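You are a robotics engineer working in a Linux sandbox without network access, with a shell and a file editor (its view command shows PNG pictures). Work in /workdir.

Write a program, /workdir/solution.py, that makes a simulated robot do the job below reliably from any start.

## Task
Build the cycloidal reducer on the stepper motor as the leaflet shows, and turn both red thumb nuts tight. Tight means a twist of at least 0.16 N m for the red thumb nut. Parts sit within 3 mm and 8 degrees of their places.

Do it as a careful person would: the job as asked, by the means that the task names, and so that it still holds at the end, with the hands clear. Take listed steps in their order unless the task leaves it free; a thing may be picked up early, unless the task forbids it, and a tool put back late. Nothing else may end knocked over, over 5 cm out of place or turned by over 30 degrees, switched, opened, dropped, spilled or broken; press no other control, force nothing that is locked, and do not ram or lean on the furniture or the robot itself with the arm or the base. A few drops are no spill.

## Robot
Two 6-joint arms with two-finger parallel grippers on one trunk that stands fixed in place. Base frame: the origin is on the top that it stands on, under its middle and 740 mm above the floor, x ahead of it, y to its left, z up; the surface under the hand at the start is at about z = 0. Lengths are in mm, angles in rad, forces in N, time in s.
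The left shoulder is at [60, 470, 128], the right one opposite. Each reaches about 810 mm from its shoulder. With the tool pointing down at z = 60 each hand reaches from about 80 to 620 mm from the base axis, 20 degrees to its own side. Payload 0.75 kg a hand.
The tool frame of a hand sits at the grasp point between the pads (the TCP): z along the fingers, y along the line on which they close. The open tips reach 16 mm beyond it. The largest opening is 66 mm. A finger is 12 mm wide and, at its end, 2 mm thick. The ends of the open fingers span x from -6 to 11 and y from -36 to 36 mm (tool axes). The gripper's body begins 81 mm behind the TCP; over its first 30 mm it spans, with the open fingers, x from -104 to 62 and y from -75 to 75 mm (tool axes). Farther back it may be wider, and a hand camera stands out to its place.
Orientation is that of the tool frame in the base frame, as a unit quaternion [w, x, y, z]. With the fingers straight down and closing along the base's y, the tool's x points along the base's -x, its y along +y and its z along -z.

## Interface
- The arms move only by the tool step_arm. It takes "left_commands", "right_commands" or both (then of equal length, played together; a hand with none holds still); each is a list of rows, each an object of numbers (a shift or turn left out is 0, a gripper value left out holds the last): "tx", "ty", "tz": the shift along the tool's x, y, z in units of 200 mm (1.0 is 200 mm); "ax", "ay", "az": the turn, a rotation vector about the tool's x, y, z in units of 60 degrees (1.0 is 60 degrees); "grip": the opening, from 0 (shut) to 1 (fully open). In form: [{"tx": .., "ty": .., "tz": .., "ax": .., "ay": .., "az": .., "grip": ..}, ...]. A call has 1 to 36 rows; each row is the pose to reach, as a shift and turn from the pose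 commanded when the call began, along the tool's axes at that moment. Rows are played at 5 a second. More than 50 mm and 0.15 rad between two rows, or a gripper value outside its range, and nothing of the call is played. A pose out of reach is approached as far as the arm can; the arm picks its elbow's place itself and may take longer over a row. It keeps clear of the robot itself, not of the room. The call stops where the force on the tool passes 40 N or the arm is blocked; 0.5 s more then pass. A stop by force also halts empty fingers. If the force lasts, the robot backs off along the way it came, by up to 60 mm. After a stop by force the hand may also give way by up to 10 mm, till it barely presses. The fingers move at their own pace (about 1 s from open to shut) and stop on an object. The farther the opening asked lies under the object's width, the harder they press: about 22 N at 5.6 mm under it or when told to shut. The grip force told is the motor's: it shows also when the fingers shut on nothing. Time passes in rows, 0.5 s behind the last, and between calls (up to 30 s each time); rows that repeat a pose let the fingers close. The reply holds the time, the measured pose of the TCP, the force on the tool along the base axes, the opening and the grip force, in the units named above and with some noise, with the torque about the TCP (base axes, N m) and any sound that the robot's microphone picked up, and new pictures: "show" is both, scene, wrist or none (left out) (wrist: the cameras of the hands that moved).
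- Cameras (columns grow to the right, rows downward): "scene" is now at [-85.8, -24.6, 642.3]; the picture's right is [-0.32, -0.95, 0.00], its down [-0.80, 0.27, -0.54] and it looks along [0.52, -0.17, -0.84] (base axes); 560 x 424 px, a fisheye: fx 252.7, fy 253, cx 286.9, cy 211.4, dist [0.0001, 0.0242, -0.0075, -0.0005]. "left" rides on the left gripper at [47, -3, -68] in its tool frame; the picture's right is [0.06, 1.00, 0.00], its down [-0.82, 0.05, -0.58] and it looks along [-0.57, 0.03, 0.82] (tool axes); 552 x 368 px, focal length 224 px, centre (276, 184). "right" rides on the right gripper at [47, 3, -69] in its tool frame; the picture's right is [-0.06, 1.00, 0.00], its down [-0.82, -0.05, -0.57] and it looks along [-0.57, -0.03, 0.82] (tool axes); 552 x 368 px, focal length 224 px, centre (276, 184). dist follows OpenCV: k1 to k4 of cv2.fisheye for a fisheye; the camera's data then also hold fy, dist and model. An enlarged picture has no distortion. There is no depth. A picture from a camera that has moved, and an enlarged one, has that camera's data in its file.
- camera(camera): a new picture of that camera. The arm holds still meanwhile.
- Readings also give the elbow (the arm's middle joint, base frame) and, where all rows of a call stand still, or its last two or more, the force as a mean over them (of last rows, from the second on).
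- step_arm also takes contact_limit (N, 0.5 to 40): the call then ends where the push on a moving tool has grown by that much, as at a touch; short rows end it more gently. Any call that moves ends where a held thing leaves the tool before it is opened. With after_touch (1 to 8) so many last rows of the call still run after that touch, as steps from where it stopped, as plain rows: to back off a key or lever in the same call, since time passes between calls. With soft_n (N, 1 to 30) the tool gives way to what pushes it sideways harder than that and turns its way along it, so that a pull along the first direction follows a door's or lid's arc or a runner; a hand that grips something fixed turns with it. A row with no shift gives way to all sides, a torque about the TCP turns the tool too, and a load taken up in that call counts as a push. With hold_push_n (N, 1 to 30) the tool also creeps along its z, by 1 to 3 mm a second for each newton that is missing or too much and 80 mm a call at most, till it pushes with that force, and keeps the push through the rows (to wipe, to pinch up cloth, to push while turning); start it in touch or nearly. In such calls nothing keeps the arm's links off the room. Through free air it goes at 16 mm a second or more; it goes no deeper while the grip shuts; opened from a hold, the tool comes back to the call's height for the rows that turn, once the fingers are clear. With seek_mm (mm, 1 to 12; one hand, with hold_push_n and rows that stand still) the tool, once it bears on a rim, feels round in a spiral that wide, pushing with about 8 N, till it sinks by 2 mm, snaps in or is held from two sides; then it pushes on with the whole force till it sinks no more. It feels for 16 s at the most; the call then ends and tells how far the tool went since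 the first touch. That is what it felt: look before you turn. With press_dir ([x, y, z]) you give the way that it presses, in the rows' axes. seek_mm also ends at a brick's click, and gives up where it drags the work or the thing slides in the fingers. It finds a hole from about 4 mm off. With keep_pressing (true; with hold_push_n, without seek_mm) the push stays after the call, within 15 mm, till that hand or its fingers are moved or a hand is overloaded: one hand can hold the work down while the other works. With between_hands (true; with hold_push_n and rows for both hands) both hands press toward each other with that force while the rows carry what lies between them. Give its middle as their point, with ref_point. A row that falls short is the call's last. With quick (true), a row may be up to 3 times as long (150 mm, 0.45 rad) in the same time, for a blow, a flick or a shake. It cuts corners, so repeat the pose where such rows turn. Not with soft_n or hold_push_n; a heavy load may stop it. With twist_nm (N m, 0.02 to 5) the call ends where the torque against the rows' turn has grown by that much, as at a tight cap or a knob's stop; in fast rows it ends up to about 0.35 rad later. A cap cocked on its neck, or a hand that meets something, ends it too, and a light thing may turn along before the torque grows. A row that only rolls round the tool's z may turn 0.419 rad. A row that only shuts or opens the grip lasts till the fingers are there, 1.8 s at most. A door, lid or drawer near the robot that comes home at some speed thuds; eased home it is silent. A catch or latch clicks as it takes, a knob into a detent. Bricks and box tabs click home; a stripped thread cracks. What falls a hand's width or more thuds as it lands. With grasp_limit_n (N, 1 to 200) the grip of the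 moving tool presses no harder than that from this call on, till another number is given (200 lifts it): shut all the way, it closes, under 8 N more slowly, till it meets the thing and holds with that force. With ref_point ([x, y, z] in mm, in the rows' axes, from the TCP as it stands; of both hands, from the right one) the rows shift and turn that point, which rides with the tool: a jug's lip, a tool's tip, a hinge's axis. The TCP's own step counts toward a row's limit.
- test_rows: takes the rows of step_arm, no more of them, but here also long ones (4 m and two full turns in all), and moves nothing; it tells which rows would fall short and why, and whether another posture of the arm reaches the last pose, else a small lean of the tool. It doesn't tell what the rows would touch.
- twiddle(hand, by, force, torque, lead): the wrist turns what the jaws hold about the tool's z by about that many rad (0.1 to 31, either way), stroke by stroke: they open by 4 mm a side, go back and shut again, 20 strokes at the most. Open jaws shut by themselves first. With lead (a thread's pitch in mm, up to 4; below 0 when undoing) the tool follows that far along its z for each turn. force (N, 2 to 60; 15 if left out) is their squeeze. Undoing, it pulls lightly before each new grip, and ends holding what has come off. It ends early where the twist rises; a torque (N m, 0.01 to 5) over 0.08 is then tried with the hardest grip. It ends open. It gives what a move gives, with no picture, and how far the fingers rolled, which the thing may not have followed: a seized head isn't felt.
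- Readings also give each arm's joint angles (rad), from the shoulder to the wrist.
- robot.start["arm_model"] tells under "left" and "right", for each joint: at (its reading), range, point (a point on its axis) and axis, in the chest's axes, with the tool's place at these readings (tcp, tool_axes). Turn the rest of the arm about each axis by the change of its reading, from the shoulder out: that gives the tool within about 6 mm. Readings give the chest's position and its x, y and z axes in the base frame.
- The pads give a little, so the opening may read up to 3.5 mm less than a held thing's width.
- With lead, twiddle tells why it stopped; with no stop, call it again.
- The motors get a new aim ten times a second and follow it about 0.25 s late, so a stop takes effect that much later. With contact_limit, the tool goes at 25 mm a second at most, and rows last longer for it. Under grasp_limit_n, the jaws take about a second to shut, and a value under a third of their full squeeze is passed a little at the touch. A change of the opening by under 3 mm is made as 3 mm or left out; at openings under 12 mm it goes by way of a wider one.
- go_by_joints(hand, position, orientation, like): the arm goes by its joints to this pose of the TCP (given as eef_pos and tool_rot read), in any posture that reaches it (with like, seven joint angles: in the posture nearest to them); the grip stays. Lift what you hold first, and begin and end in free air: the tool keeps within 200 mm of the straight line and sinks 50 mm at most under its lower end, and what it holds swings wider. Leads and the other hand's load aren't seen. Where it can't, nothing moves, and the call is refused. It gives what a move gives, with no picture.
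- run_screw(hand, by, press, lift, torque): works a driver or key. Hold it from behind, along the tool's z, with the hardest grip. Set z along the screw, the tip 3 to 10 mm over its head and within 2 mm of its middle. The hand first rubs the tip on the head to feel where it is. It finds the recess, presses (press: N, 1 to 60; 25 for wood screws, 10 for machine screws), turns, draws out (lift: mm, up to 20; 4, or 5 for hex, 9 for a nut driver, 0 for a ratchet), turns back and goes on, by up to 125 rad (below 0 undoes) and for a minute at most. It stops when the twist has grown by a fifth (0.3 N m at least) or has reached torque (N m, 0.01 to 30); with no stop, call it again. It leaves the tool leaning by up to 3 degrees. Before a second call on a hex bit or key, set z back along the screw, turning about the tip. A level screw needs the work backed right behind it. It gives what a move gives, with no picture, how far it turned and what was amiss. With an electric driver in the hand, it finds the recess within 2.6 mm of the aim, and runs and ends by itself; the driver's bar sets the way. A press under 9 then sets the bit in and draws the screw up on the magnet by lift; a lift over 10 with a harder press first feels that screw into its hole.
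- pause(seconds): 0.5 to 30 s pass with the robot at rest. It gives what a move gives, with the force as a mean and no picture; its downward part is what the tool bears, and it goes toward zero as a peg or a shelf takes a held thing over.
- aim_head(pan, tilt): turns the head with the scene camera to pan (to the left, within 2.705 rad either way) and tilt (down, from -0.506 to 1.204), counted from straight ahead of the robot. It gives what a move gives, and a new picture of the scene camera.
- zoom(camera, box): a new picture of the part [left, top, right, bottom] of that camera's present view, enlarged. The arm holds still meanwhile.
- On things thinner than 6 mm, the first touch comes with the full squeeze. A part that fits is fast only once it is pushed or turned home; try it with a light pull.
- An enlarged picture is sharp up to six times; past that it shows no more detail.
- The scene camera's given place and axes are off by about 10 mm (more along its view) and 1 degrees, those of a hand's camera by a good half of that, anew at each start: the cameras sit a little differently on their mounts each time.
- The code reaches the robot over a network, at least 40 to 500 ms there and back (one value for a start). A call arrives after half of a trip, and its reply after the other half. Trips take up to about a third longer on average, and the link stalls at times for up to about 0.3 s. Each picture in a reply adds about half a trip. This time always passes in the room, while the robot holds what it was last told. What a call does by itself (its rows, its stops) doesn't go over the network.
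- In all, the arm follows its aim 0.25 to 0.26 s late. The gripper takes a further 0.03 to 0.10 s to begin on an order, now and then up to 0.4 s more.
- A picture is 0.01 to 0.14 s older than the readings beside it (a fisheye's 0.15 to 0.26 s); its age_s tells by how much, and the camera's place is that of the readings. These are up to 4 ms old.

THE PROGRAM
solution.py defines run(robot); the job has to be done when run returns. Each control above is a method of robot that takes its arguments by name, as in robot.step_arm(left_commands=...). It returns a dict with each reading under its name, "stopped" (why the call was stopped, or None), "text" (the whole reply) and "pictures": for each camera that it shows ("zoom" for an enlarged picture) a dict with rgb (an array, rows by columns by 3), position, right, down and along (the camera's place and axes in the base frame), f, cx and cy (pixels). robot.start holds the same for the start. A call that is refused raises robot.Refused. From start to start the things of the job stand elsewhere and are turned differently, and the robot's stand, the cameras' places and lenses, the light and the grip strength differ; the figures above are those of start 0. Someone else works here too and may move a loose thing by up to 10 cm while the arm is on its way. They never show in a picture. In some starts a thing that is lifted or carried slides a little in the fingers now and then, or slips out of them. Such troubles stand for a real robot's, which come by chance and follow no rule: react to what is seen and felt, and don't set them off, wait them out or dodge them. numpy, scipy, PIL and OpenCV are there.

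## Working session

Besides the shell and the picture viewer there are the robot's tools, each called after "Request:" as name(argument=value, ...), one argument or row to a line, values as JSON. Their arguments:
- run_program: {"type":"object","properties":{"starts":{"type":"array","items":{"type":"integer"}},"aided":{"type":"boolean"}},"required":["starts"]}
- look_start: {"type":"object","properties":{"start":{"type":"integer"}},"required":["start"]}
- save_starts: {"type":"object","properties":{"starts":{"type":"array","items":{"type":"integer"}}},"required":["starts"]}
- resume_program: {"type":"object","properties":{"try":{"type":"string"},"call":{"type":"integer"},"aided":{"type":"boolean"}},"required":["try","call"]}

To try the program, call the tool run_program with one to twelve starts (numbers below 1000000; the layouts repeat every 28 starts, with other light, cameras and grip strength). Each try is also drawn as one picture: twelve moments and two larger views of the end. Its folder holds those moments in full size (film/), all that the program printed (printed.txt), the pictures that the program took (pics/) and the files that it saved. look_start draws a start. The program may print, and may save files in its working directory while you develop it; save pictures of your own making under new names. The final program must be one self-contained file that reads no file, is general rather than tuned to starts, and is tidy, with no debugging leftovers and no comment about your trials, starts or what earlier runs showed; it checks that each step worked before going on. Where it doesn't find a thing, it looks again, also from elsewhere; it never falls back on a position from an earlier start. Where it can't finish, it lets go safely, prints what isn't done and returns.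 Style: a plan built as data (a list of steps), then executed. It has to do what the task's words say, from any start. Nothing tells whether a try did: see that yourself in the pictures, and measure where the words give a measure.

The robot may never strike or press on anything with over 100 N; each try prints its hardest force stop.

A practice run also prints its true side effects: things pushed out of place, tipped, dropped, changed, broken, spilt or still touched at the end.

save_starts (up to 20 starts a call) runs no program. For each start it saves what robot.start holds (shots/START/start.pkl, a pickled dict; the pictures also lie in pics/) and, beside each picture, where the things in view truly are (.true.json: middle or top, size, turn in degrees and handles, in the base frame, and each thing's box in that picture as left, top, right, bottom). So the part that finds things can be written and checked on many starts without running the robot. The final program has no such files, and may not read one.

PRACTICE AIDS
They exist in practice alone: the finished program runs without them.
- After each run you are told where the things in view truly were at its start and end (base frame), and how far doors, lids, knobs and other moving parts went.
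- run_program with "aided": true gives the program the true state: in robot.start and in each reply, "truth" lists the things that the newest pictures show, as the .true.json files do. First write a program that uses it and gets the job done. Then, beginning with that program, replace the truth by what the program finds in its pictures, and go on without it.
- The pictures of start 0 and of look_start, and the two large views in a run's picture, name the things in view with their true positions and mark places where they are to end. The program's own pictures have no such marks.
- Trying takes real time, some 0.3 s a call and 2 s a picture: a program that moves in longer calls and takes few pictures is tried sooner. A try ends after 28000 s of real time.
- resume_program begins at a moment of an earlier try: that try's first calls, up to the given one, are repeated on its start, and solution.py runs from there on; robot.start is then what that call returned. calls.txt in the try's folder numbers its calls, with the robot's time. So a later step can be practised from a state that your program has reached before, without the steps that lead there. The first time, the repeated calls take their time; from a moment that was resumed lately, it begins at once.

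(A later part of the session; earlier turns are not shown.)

View /workdir/pics/m1.png

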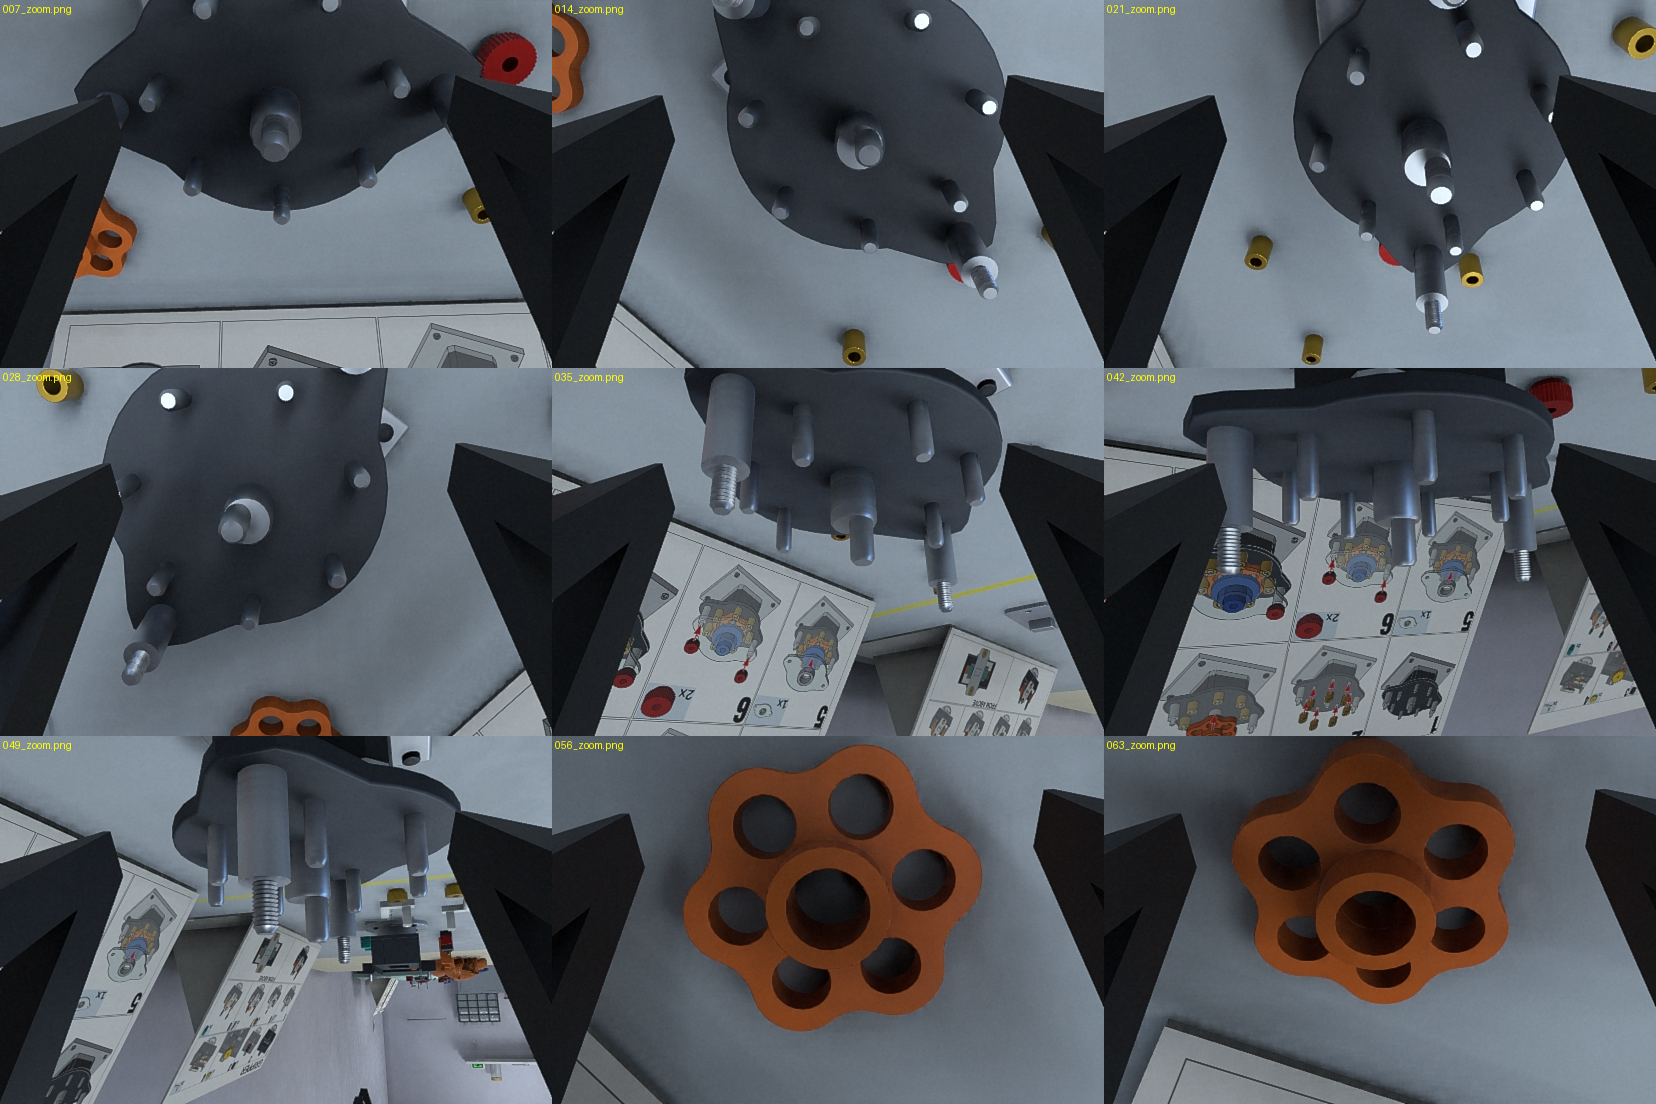

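View /workdir/pics/m.png

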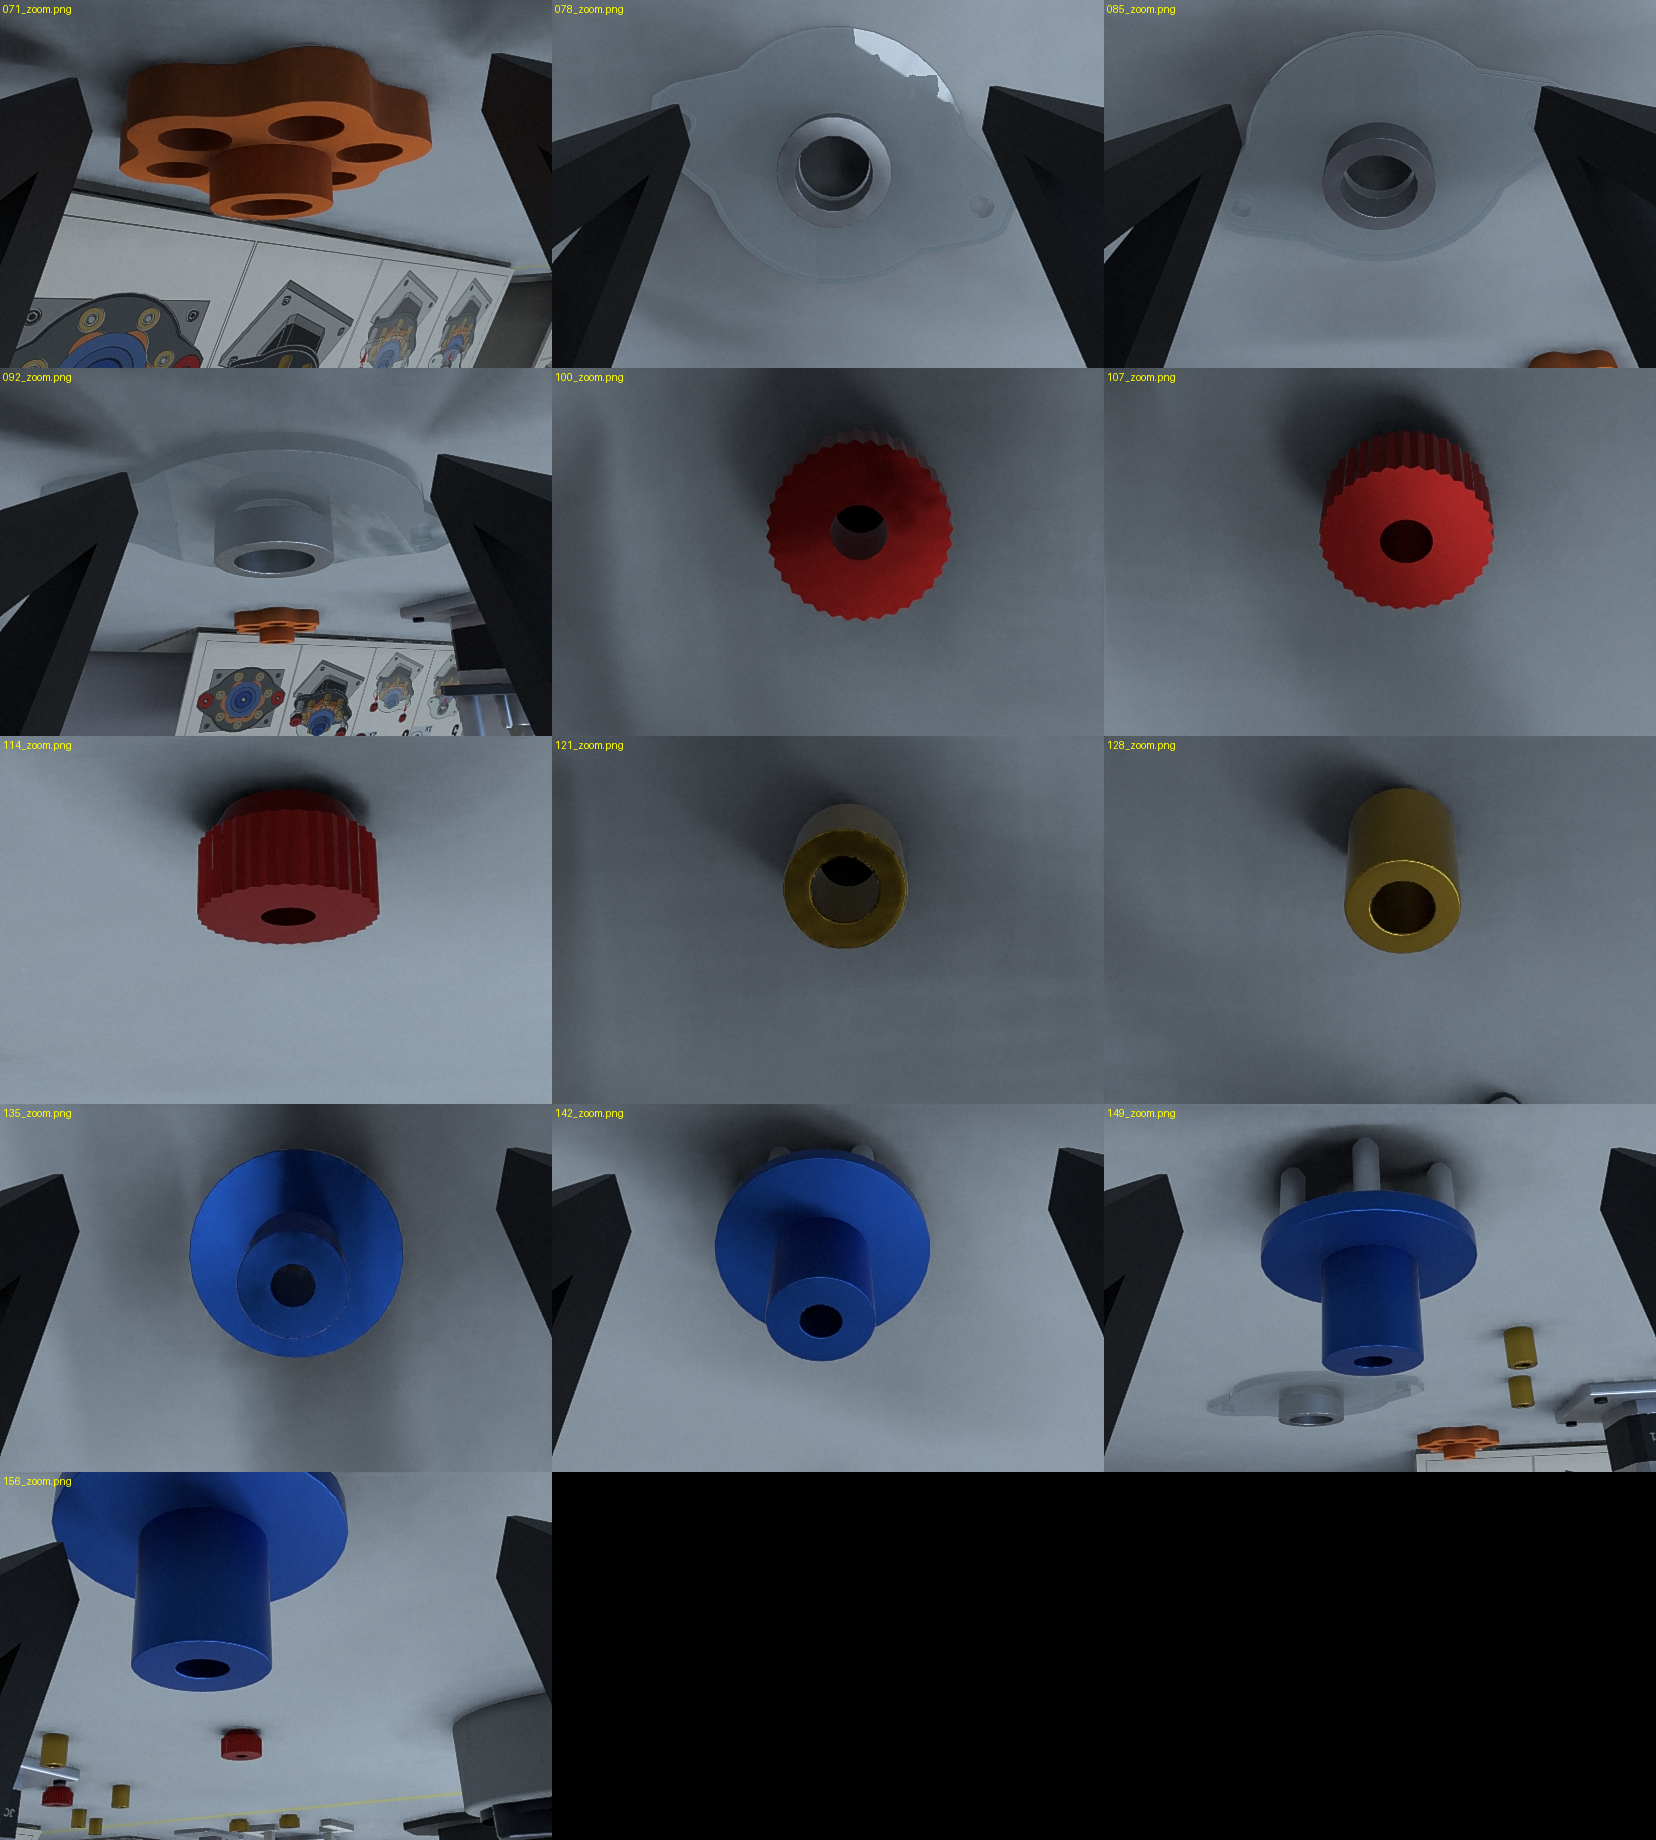

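```bash
cd /workdir
cat > dev/fitlib.py <<'E'
import numpy as np, cv2
from scipy.spatial.transform import Rotation as Rot
from scipy.optimize import least_squares
np.set_printoptions(precision=2,suppress=True,linewidth=200)
def mk(R,p):
    T=np.eye(4);T[:3,:3]=R;T[:3,3]=p;return T
def camT(pic): return mk(Rot.from_matrix(np.c_[pic['right'],pic['down'],pic['along']]).as_matrix(),pic['position'])
def ex(v): return mk(Rot.from_rotvec(v[3:]).as_matrix(),v[:3])
def ap(T,P): return P@T[:3,:3].T+T[:3,3]
def proj(pic,P): return P[...,:2]/P[...,2:]*pic['f']+[pic['cx']-.5,pic['cy']-.5]
def edges(m,eye):
    P=[];D=[];ok=[]
    for x,y,z,r in m.get('rims',[]):
        n=m.get('n',24)*(1 if r<8 else 2) if not m.get('fixn') else m['fixn']
        a=np.arange(n)*2*np.pi/n; P.append(np.c_[x+r*np.cos(a),y+r*np.sin(a),np.full(n,z)]); D.append(np.c_[-np.sin(a),np.cos(a),0*a]); ok.append(np.ones(n,bool))
    for x,y,z0,z1,r0,r1 in m['rods']:
        d=eye[:2]-[x,y]; L=np.hypot(*d); k=(r1-r0)/(z1-z0); c=(r0+k*(eye[2]-z0))/L
        t=np.linspace(.12,.88,8 if r0==r1 else 2)
        for sg in (1,-1):
            a=np.arctan2(d[1],d[0])+sg*np.arccos(np.clip(c,-1,1)); r=r0+(r1-r0)*t
            P.append(np.c_[x+r*np.cos(a),y+r*np.sin(a),z0+(z1-z0)*t]); D.append(np.tile([k*np.cos(a),k*np.sin(a),1],(len(t),1))); ok.append(np.full(len(t),abs(c)<.95))
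    for O,z0,z1 in m.get('slabs',[]):
        T=np.roll(O,-1,0)-O; M=O+T/2; T=T/np.linalg.norm(T,axis=1)[:,None]; N=np.c_[T[:,1],-T[:,0]]
        face=((eye[:2]-M)*N).sum(1)
        for z,o in ((z1,face<0 if m.get('sil') else np.ones(len(O),bool)),(z0,face>0)):
            P.append(np.c_[M,np.full(len(O),z)]); D.append(np.c_[T,np.zeros(len(O))]); ok.append(o)
    P=np.vstack(P);D=np.vstack(D);ok=np.concatenate(ok)
    V=eye-P
    for x,y,z0,z1,r0,r1 in m['rods']:
        t0=np.maximum((z0+.05-P[:,2])/V[:,2],0); t1=(z1-.05-P[:,2])/V[:,2]
        q=P[:,:2]-[x,y]; t=np.clip(-(q*V[:,:2]).sum(1)/(V[:,:2]**2).sum(1),t0,np.maximum(t1,t0))
        zz=P[:,2]+t*V[:,2]; ok&=~((t1>t0)&(np.linalg.norm(q+t[:,None]*V[:,:2],axis=1)<r0+(r1-r0)*(zz-z0)/(z1-z0)-.03))
    for O,z0,z1 in m.get('slabs',[]):
        for z in (z0+.1,z1-.1):
            t=(z-P[:,2])/V[:,2]; q=P[:,:2]+t[:,None]*V[:,:2]
            ok&=~np.array([tt>0 and cv2.pointPolygonTest(O.astype(np.float32),tuple(map(float,p)),False)>0 for p,tt in zip(q,t)])
    return P,D,ok
def search(pic,uv,nrm,W,mask=None):
    img=np.sqrt(pic['rgb'].astype(np.float32)+6)*16
    s=np.arange(-W-1,W+1.01,.5); tg=np.c_[-nrm[:,1],nrm[:,0]]; acc=0
    for k in (-1.5,-.5,.5,1.5):
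        q=(uv[:,None]+s[None,:,None]*nrm[:,None]+k*tg[:,None]).astype(np.float32)
        acc=acc+cv2.remap(img,q[...,0],q[...,1],cv2.INTER_LINEAR,borderMode=cv2.BORDER_REPLICATE)/4
    g=np.linalg.norm(acc[:,4:]-acc[:,:-4],axis=2); s=s[2:-2]
    sc=np.minimum(g,200)**.7*np.exp(-.5*(s/(W*.6))**2); pk=np.zeros_like(g,bool); pk[:,1:-1]=(g[:,1:-1]>=g[:,2:])&(g[:,1:-1]>g[:,:-2])
    i=np.clip(np.argmax(sc*pk,1),1,len(s)-2); r=np.arange(len(uv)); a,b,c=g[r,i-1],g[r,i],g[r,i+1]
    off=s[i]+.5*np.clip(.5*(a-c)/np.minimum(a-2*b+c,-1e-6),-1,1)
    w=np.clip((b-5)/15,0,1)*pk[r,i]
    H,Wd=img.shape[:2]; w*=(uv[:,0]>3)&(uv[:,0]<Wd-4)&(uv[:,1]>3)&(uv[:,1]<H-4)
    if mask is not None: w*=mask[np.clip(uv[:,1].astype(int),0,H-1),np.clip(uv[:,0].astype(int),0,Wd-1)]==0
    return off,w
def geom(pic,T,m):
    P,D,ok=edges(m,np.linalg.inv(T)[:3,3]); uv=proj(pic,ap(T,P)); d=proj(pic,ap(T,P+D*.01))-uv; d/=np.linalg.norm(d,axis=1)[:,None]+1e-12
    return uv,np.c_[d[:,1],-d[:,0]],ok
def bundle(pics,Ts,build,par,free,Ws=(8,5,3,2,2),masks=None,verbose=True):
    par=dict(par);Ts=list(Ts)
    for W in Ws:
        m=build(par); obs=[]
        for i,(pic,T) in enumerate(zip(pics,Ts)):
            uv,n,ok=geom(pic,T,m); off,w=search(pic,uv,n,W,masks and masks[i]); w=w*ok; k=w>0
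            obs.append((k,(uv+off[:,None]*n)[k],n[k],w[k]))
        def res1(i,T,m):
            k,q,n,w=obs[i]; return ((geom(pics[i],T,m)[0][k]-q)*n).sum(1)
        for it in range(2):
            m=build(par); N=6*len(pics)+len(free); H=np.zeros((N,N)); g=np.zeros(N); rr=[]
            ms=[build({**par,f:par[f]+1e-3}) for f in free]
            for i in range(len(pics)):
                r=res1(i,Ts[i],m); J=np.zeros((len(r),N))
                for j in range(6):
                    v=np.zeros(6);v[j]=1e-4; J[:,6*i+j]=(res1(i,Ts[i]@ex(v),m)-r)/1e-4
                for j,mm in enumerate(ms): J[:,6*len(pics)+j]=(res1(i,Ts[i],mm)-r)/1e-3
                w=obs[i][3]/(1+(r/(W/4))**2)**2; H+=J.T@(J*w[:,None]); g+=J.T@(w*r); rr.append(np.sqrt((w*r*r).sum()/w.sum()))
            H+=np.diag(np.r_[np.tile([.01]*3+[30]*3,len(pics)),np.full(len(free),.05)]); d=-np.linalg.solve(H,g)
            Ts=[T@ex(d[6*i:6*i+6]) for i,T in enumerate(Ts)]
            for j,f in enumerate(free): par[f]+=d[6*len(pics)+j]
    if verbose:
        sd=np.sqrt(np.diag(np.linalg.inv(H)))[6*len(pics):]*.5
        print('rms',np.array(rr),' '.join(f'{f}={par[f]:.2f}({s:.2f})' for f,s in zip(free,sd)))
    return Ts,par
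def overlay(pic,T,m,sc=2):
    im=cv2.resize(np.clip(pic['rgb'].astype(float)*1.5,0,255).astype(np.uint8),None,fx=sc,fy=sc,interpolation=cv2.INTER_CUBIC)
    uv,n,ok=geom(pic,T,m)
    for p in uv[ok]:
        if abs(p).max()<5000: cv2.circle(im,tuple(np.round((p+.5)*sc*16-8).astype(int).tolist()),14,(0,255,0),-1,cv2.LINE_AA,4)
    return im
def sheet(ims,cols,out='pics/m.png'):
    H=max(i.shape[0] for i in ims);W=max(i.shape[1] for i in ims); o=np.zeros((H*((len(ims)+cols-1)//cols),W*cols,3),np.uint8)
    for k,i in enumerate(ims): o[k//cols*H:k//cols*H+i.shape[0],k%cols*W:k%cols*W+i.shape[1]]=i
    cv2.imwrite(out,o[...,::-1])
E
cat > dev/m1.py <<'E'
import sys,pickle; sys.path.insert(0,'dev')
from fitlib import *
L=[e for e in pickle.load(open('runs/004_start5/log.pkl','rb')) if e['kind']=='pic']
Z=[e['pic'] for e in L[1::2]]
# manual points: pin k at angle k*360/7 from +x ; L = stud +y, R = stud -y ; S shaft
pts={0:{'S':(275,148),0:(282,218),1:(368,181),2:(402,90),5:(148,101),6:(192,187)},
1:{'S':(317,153),'L':(438,293),0:(228,211),1:(318,246),2:(408,206),3:(437,107),4:(370,20),5:(255,27),6:(194,119)},
2:{'S':(337,195),'L':(331,329),0:(213,165),1:(262,236),2:(351,250),3:(433,205),5:(369,49),6:(252,77)},
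3:{'S':(232,162),'R':(131,312),0:(338,212),1:(361,111),2:(286,24),3:(168,32),5:(156,220),6:(250,254)},
4:{'S':(310,193),'L':(394,241),'R':(172,142),5:(251,93),4:(373,88),3:(424,134),2:(384,177),0:(233,181),6:(197,142)}}
def P(k,x):
    Rr,Rp,zp,zs,zt=x[:5]
    if k=='S': return [0,0,zs]
    if k=='L': return [0,58,zt]
    if k=='R': return [0,-58,zt]
    return [Rr*np.cos(k*2*np.pi/7),Rr*np.sin(k*2*np.pi/7),18]
T0=[np.linalg.inv(camT(Z[i]))@mk(np.eye(3),[345,-80,60]) for i in range(7)]
def f(x):
    return np.concatenate([(proj(Z[i],ap(T0[i]@ex(x[5+6*i:11+6*i]),np.array([P(k,x) for k in d])))-np.array(list(d.values()))).ravel() for i,d in pts.items()]+[[x[1]-58,x[2]-18]])
s=least_squares(f,np.r_[37,58,18,30,40,np.zeros(30)]); print(s.x[:5],np.abs(s.fun).max(),s.fun.std())
for i in range(5): print(s.x[5+6*i:8+6*i],np.degrees(s.x[8+6*i:11+6*i]))
pickle.dump([T0[i]@ex(s.x[5+6*i:11+6*i]) for i in range(5)],open('dev/m1.pkl','wb'))
E
python3 dev/m1.py
```

```text
[39.31 58.   18.   34.44 38.89] 1.1351049953981658 0.5272537551430974
[-17.84   1.46  -1.8 ] [ 1.04  0.42 -0.42]
[-18.77  -0.26  -0.28] [ 0.87  1.11 -0.02]
[-18.2   -2.26  -0.24] [-0.06  1.11  0.16]
[-15.52   2.32  -0.32] [1.   0.19 0.23]
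[-16.51   0.62  -2.94] [ 0.39  0.67 -0.09]
```

```bash
cd /workdir; cat > dev/m2.py <<'E'
import sys,pickle; sys.path.insert(0,'dev')
from fitlib import *
L=[e for e in pickle.load(open('runs/004_start5/log.pkl','rb')) if e['kind']=='pic']
Z=[e['pic'] for e in L[1::2]]
Ts=pickle.load(open('dev/m1.pkl','rb'))
def build(p):
    rods=[];rims=[]
    for k in range(7):
        x,y=p['R']*np.cos(k*2*np.pi/7),p['R']*np.sin(k*2*np.pi/7)
        rods+=[(x,y,p['z0'],p['zp']-p['tp'],p['rp'],p['rp']),(x,y,p['zp']-p['tp'],p['zp'],p['rp'],p['rt'])]; rims+=[(x,y,p['zp'],p['rt']),(x,y,p['z0'],p['rp'])]
    for y in (58,-58):
        rods+=[(0,y,p['z0'],p['zq'],p['rq'],p['rq']),(0,y,p['zq'],p['zt']-2,p['rs'],p['rs']),(0,y,p['zt']-2,p['zt'],p['rs'],p['rst'])]; rims+=[(0,y,p['zq'],p['rq']),(0,y,p['z0'],p['rq']),(0,y,p['zt'],p['rst'])]
    rods+=[(p['ex'],p['ey'],p['z0'],p['zc']-p['tc'],p['rc'],p['rc']),(p['ex'],p['ey'],p['zc']-p['tc'],p['zc'],p['rc'],p['rct']),(0,0,p['zc'],p['zs']-2,p['rh'],p['rh']),(0,0,p['zs']-2,p['zs'],p['rh'],p['rht'])]
    rims+=[(p['ex'],p['ey'],p['zc'],p['rct']),(p['ex'],p['ey'],p['z0'],p['rc']),(0,0,p['zs'],p['rht'])]
    return dict(rods=rods,rims=rims,fixn=16)
par=dict(R=39.3,z0=0,zp=18,tp=3,rp=3,rt=2,zq=27,rq=6,zt=38.9,rs=3,rst=2,ex=3,ey=0,zc=20,tc=2,rc=7.5,rct=6.5,zs=34.4,rh=4,rht=3)
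if __name__=='__main__':
    masks=[cv2.dilate((cv2.GaussianBlur(z['rgb'],(0,0),2).max(2)<27).astype(np.uint8),np.ones((13,13))) for z in Z]
    Ts,par=bundle(Z[:5],Ts,build,par,[k for k in par if k!='z0'],(6,4,3,2,2,2),masks)
    pickle.dump((Ts,par),open('dev/m2.pkl','wb'))
    ims=[overlay(Z[i],Ts[i],build(par),1.5) for i in (2,4)]
    for i in (2,3):
        g=np.arange(-75,75,.2); X,Y=np.meshgrid(g[100:-100],g); uv=proj(Z[i],ap(Ts[i],np.dstack([Y*0-X,-Y,0*X]))).astype(np.float32)
        im=cv2.remap(Z[i]['rgb'],uv[...,0],uv[...,1],cv2.INTER_CUBIC); im=np.clip(im*1.5,0,255).astype(np.uint8)
        im[25::50,:]=im[25::50,:]//2+np.uint8([0,60,0]); im[:,25::50]=im[:,25::50]//2+np.uint8([0,60,0]); ims.append(im.transpose(1,0,2))
    sheet(ims,2)
E
python3 dev/m2.py
```

```text
rms [0.22 0.18 0.17 0.2  0.2 ] R=39.38(0.02) zp=18.59(0.04) tp=1.81(0.12) rp=3.13(0.01) rt=2.12(0.01) zq=26.87(0.06) rq=6.22(0.02) zt=39.30(0.05) rs=3.05(0.03) rst=2.03(0.02) ex=3.11(0.03) ey=0.02(0.03) zc=19.67(0.08) tc=1.47(0.24) rc=8.29(0.03) rct=7.52(0.03) zs=35.18(0.07) rh=4.13(0.02) rht=3.14(0.02)
```

View /workdir/pics/m.png

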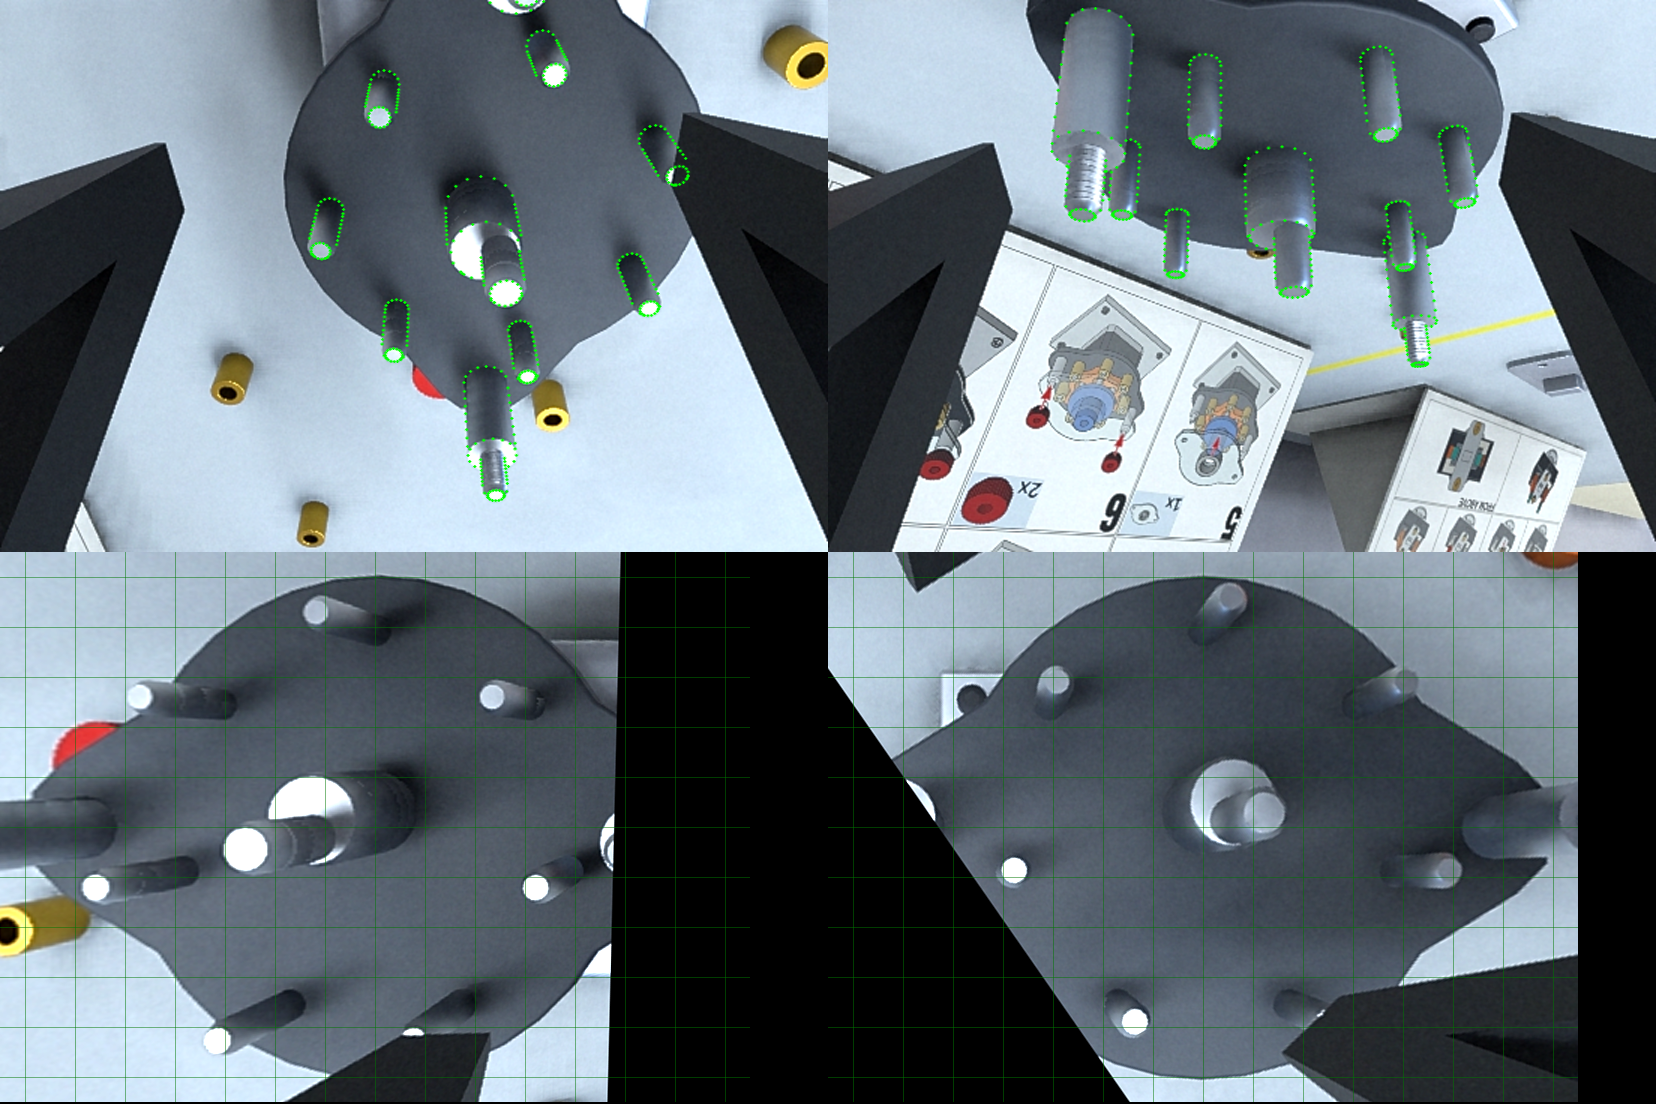

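```bash
cd /workdir; cat > dev/m3.py <<'E'
import sys,pickle; sys.path.insert(0,'dev')
from fitlib import *
import m2
Z=m2.Z; L=m2.L
Ts,par=pickle.load(open('dev/m2.pkl','rb'))
k=56/58
par={a:b*k for a,b in par.items()}
for T in Ts: T[:3,3]*=k
def outline(Rp,a1,x2,y2,x3,y3):
    a=np.linspace(0,a1,15)[:-1]; q=[np.c_[Rp*np.cos(a),Rp*np.sin(a)]]
    c=[(Rp*np.cos(a1),Rp*np.sin(a1)),(x2,y2),(x3,y3),(0,y3)]
    for (u,v),n in zip(zip(c,c[1:]),(8,3,2)): q.append(np.array(u)+(np.array(v)-u)*np.arange(n)[:,None]/n)
    q=np.vstack(q+[np.array([[0,y3]])]); h=np.vstack([q[:-1],q[::-1][:-1]*[-1,1]]); return np.vstack([h,-h])
def build(p):
    m=m2.build(p); m['rods']=[(x,y*(k if abs(y)==58 else 1),*r) for x,y,*r in m['rods']]; m['rims']=[(x,y*(k if abs(y)==58 else 1),*r) for x,y,*r in m['rims']]
    m['slabs']=[(outline(p['Rp'],p['a1'],p['x2'],p['y2'],p['x3'],p['y3']),p['zb'],p['zu'])]; m['sil']=True; return m
par.update(Rp=48.2,a1=1.05,x2=10,y2=62,x3=5,y3=66,zb=-6,zu=0)
if __name__=='__main__':
    T0=[np.linalg.inv(camT(z))@mk(np.eye(3),[328,-80,60]) for z in Z]
    pics=Z[:5]+[L[2*i]['pic'] for i in range(5)]
    masks=[cv2.dilate((cv2.GaussianBlur(z['rgb'],(0,0),2).max(2)<27).astype(np.uint8),np.ones((9,9))) for z in pics]
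    Ts,par=bundle(pics,Ts+Ts,build,par,[k for k in par if k not in('z0',)],(6,4,3,2,2),masks)
    for z,T in zip(pics,Ts): W=camT(z)@T; print(W[:3,3],np.degrees(Rot.from_matrix(W[:3,:3]).as_rotvec()))
    pickle.dump((Ts,par),open('dev/m3.pkl','wb'))
    ims=[overlay(Z[i],Ts[i],build(par),1.5) for i in (0,1)]
    for i in (5,7):
        g=np.arange(-75,75,.2); X,Y=np.meshgrid(g[100:-100],g); uv=proj(pics[i],ap(Ts[i],np.dstack([Y*0-X,-Y,0*X]))).astype(np.float32)
        im=cv2.remap(pics[i]['rgb'],uv[...,0],uv[...,1],cv2.INTER_CUBIC); im=np.clip(im*1.5,0,255).astype(np.uint8)
        for x,y in build(par)['slabs'][0][0]: cv2.circle(im,(int((55-x)*5),int((75-y)*5)),1,(0,255,0),-1)
        ims.append(im.transpose(1,0,2))
    sheet(ims,2)
E
python3 dev/m3.py
```

```text
rms [0.2  0.17 0.17 0.19 0.2  0.18 0.21 0.2  0.2  0.22] R=38.01(0.01) zp=17.87(0.04) tp=1.69(0.09) rp=3.01(0.01) rt=2.06(0.01) zq=25.88(0.05) rq=6.01(0.01) zt=37.87(0.05) rs=2.92(0.02) rst=1.94(0.02) ex=3.01(0.02) ey=0.02(0.03) zc=18.96(0.07) tc=1.42(0.24) rc=8.00(0.02) rct=7.27(0.02) zs=33.90(0.06) rh=3.99(0.02) rht=3.05(0.02) Rp=48.74(0.03) a1=1.04(0.00) x2=12.77(0.18) y2=61.04(0.25) x3=6.90(0.12) y3=66.81(0.07) zb=-5.58(0.11) zu=-0.65(0.06)
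[325.48 -78.88  63.44] [0.69 0.62 0.06]
[325.92 -81.44  64.97] [0.62 0.89 0.02]
[327.37 -84.43  63.81] [0.37 0.92 0.05]
[329.08 -76.75  64.85] [ 0.62  0.13 -0.03]
[325.58 -83.92  60.57] [0.47 0.61 0.05]
[325.46 -78.78  63.33] [0.74 0.76 0.07]
[325.93 -81.37  65.03] [ 0.6   0.88 -0.01]
[327.36 -84.37  63.76] [0.43 0.95 0.07]
[329.03 -76.74  64.84] [0.74 0.15 0.  ]
[325.61 -83.77  60.51] [0.47 0.66 0.09]
```

View /workdir/pics/m.png

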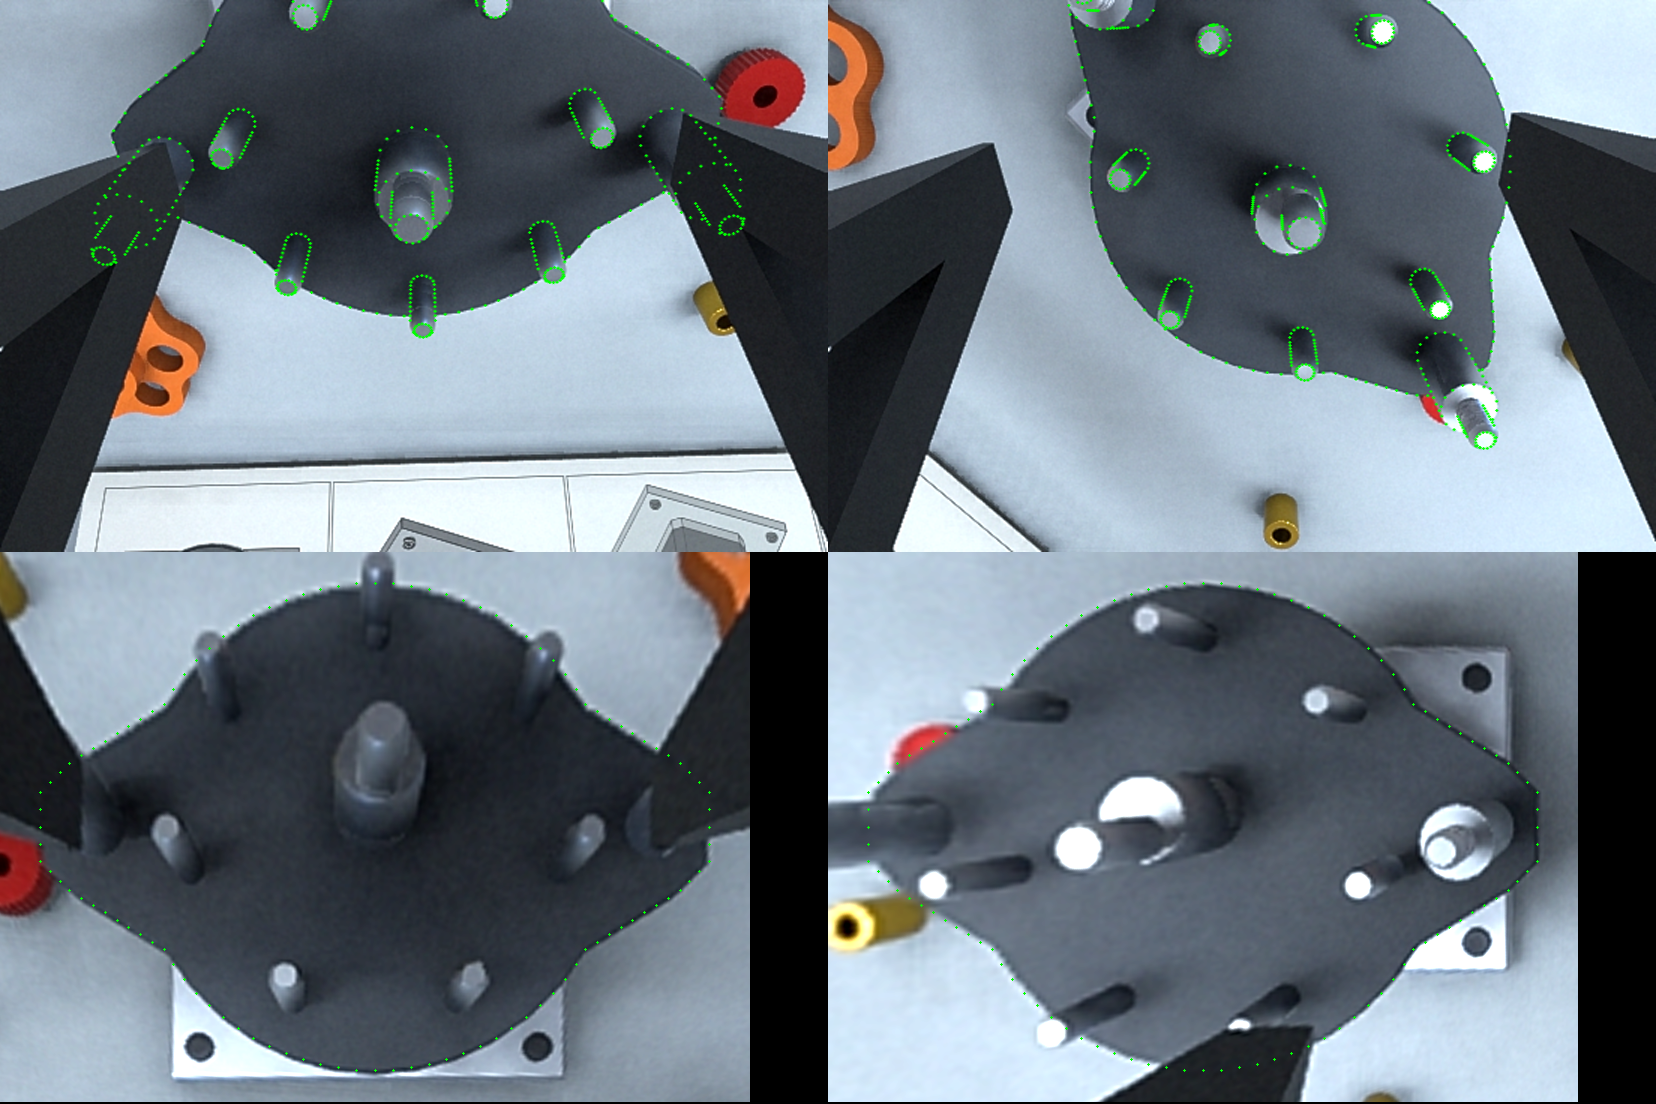

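```bash
cd /workdir; cat > dev/m4.py <<'E'
import sys,pickle; sys.path.insert(0,'dev')
from fitlib import *
import m3
Z=m3.Z
def cyc(rr,n=120,R=38,e=3):
    t=np.arange(n)*2*np.pi/n; c=np.c_[R*np.cos(t)+e*np.cos(7*t),R*np.sin(t)+e*np.sin(7*t)]; d=np.c_[-R*np.sin(t)-7*e*np.sin(7*t),R*np.cos(t)+7*e*np.cos(7*t)]
    d/=np.linalg.norm(d,axis=1)[:,None]; return c-rr*np.c_[d[:,1],-d[:,0]]
def disc(p):
    return dict(fixn=32,slabs=[(cyc(p['rr']),0,p['h'])],rods=[(0,0,p['h'],p['H'],p['rh'],p['rh'])],rims=[(0,0,p['H'],p['rh']),(0,0,p['H'],p['rb'])]+[(p['Rh']*np.cos(a),p['Rh']*np.sin(a),p['h'],p['ro']) for a in np.arange(6)*np.pi/3])
def flange(p):
    pins=[(p['Rp']*np.cos(a),p['Rp']*np.sin(a)) for a in np.arange(6)*np.pi/3]
    return dict(fixn=48,rods=[(0,0,p['z1'],p['z2'],27,27),(0,0,p['z2'],p['H'],p['rh'],p['rh'])]+[(x,y,2,p['z1'],p['rp'],p['rp']) for x,y in pins]+[(x,y,0,2,p['rt'],p['rp']) for x,y in pins],
      rims=[(0,0,p['z1'],27),(0,0,p['z2'],27),(0,0,p['z2'],p['rh']),(0,0,p['H'],p['rh']),(0,0,p['H'],p['rb'])]+[(x,y,0,p['rt']) for x,y in pins])
def cover(p):
    return dict(fixn=48,slabs=[(m3.outline(p['Rp'],p['a1'],p['x2'],p['y2'],p['x3'],67),0,p['h'])],rods=[(0,0,p['h'],p['H'],p['rh'],p['rh'])],rims=[(0,0,p['H'],p['rh']),(0,0,p['h'],p['rh']),(0,0,p['H'],p['rb']),(0,56,p['h'],p['ro']),(0,-56,p['h'],p['ro'])])
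def nut(p):
    return dict(fixn=64,rods=[(0,0,0,p['z1'],p['r0'],p['r0']),(0,0,p['z1'],p['H'],10.75,10.75)],rims=[(0,0,0,p['r0']),(0,0,p['z1'],10.75),(0,0,p['H'],10.75),(0,0,p['H'],p['rb'])])
def roller(p):
    return dict(fixn=64,rods=[(0,0,0,p['H'],6.5,6.5)],rims=[(0,0,0,6.5),(0,0,p['H'],6.5),(0,0,p['H'],p['rb'])])
def score(pic,T,m,G):
    uv,n,ok=geom(pic,T,m); uv=uv[ok];n=n[ok]; S=np.zeros((161,161),np.float32)
    for (u,v),(a,b) in zip(uv,n):
        k=int(np.round(np.arctan2(b,a)/np.pi*8))%8; u=int(round(u))+200;v=int(round(v))+200
        if 80<=u<G.shape[2]-81 and 80<=v<G.shape[1]-81: S+=G[k,v-80:v+81,u-80:u+81]
    j=np.unravel_index(S.argmax(),S.shape); return S.max()/len(uv),np.array([j[1]-80,j[0]-80])
def coarse(pic,T,m,yaws):
    im=cv2.GaussianBlur(np.sqrt(pic['rgb'].astype(np.float32)+6)*16,(0,0),1.2); gx=cv2.Sobel(im,-1,1,0)/8; gy=cv2.Sobel(im,-1,0,1)/8
    G=np.array([np.pad(cv2.GaussianBlur(np.minimum(np.linalg.norm(gx*np.cos(a)+gy*np.sin(a),axis=2),4),(0,0),1),200) for a in np.arange(8)*np.pi/8]); best=(0,)
    for y in yaws:
        for s in (.94,.97,1,1.03,1.06):
            U=T@ex([0,0,0,0,0,y]); U[:3,3]*=s; v,d=score(pic,U,m,G)
            if v>best[0]: U[:2,3]+=d*U[2,3]/pic['f']; best=(v,U)
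    return best[1]
jobs=[(disc,dict(rr=7,h=10,H=20,rh=13,rb=8.6,Rh=21,ro=7),[7,8,9],[434,-202,0],np.arange(0,60,4)),
(cover,dict(Rp=47,a1=1.04,x2=12,y2=61,x3=6.5,h=4,H=16,rh=17.5,rb=12,ro=4),[10,11,12],[277,-299,0],[-164]),
(nut,dict(z1=3,r0=8,H=13,rb=3.25),[13,14,15],[154,-55,0],[0]),(roller,dict(H=16,rb=3.7),[16,17],[268,-178,0],[0]),
(flange,dict(Rp=20,z1=15,z2=20,H=47,rh=11,rb=4.5,rp=3,rt=2),[18,19,20],[68,-251,0],np.arange(0,60,5))]
ims=[]
for b,par,idx,c,yaws in jobs:
    pics=[Z[i] for i in idx]; Ts=[coarse(z,np.linalg.inv(camT(z))@mk(np.eye(3),c),b(par),np.radians(yaws)) for z in pics]
    masks=[cv2.dilate((cv2.GaussianBlur(z['rgb'],(0,0),2).max(2)<27).astype(np.uint8),np.ones((9,9))) for z in pics]
    Ts,par=bundle(pics,Ts,b,par,list(par),(14,10,8,6,4,3,3,2),masks)
    for z,T in zip(pics,Ts): W=camT(z)@T; print('   ',W[:3,3]-c,Rot.from_matrix(W[:3,:3]).as_euler('zyx',True))
    ims+=[overlay(z,T,b(par),1) for z,T in list(zip(pics,Ts))[-2:]]
sheet(ims,3)
E
python3 dev/m4.py
```

```text
rms [0.19 0.17 0.22] rr=7.45(0.06) h=9.63(0.03) H=19.65(0.05) rh=12.84(0.03) rb=8.53(0.03) Rh=20.90(0.05) ro=6.84(0.02)
    [-3.33 -0.91  5.63] [30.41  1.02  0.44]
    [-4.93 -0.59  3.89] [30.42  0.72  0.59]
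    [-3.51 -4.2   0.48] [30.42  0.22  0.46]
rms [0.23 0.24 0.36] Rp=46.57(0.04) a1=1.04(0.00) x2=12.78(0.29) y2=61.08(0.47) x3=6.91(0.22) h=0.08(0.10) H=12.53(0.12) rh=18.50(0.03) rb=12.55(0.03) ro=3.73(0.04)
    [-4.15  0.01  9.04] [-164.62   -0.64    1.39]
    [-5.75  1.24  7.62] [-164.26   -0.87    0.88]
    [ 2.14 -4.61 24.5 ] [-168.04   -0.63    1.37]
rms [0.26 0.29 0.28] z1=3.28(0.14) r0=8.33(0.07) H=12.03(0.14) rb=3.31(0.01)
    [-2.62 -2.8   6.31] [-1.68  1.14  0.38]
    [-3.18 -5.59  6.07] [ 1.21  1.94 -1.07]
    [-1.49 -7.68  2.19] [ 0.47  0.68 -0.19]
rms [0.27 0.21] H=15.47(0.13) rb=3.66(0.01)
    [-3.74 -1.56  2.92] [ 0.81  1.42 -0.25]
    [-4.12 -2.62  2.28] [-2.12  1.42 -0.37]
rms [0.23 0.21 0.27] Rp=20.22(0.14) z1=14.84(0.15) z2=19.80(0.14) H=44.66(0.14) rh=11.97(0.01) rb=4.73(0.02) rp=2.84(0.13) rt=2.83(0.13)
    [-2.8  -4.75  5.49] [ 4.47  0.97 -0.29]
    [-3.79 -2.48  3.69] [27.    0.89  0.06]
    [-2.03 -1.84  1.87] [ 8.79  0.7  -0.13]
```

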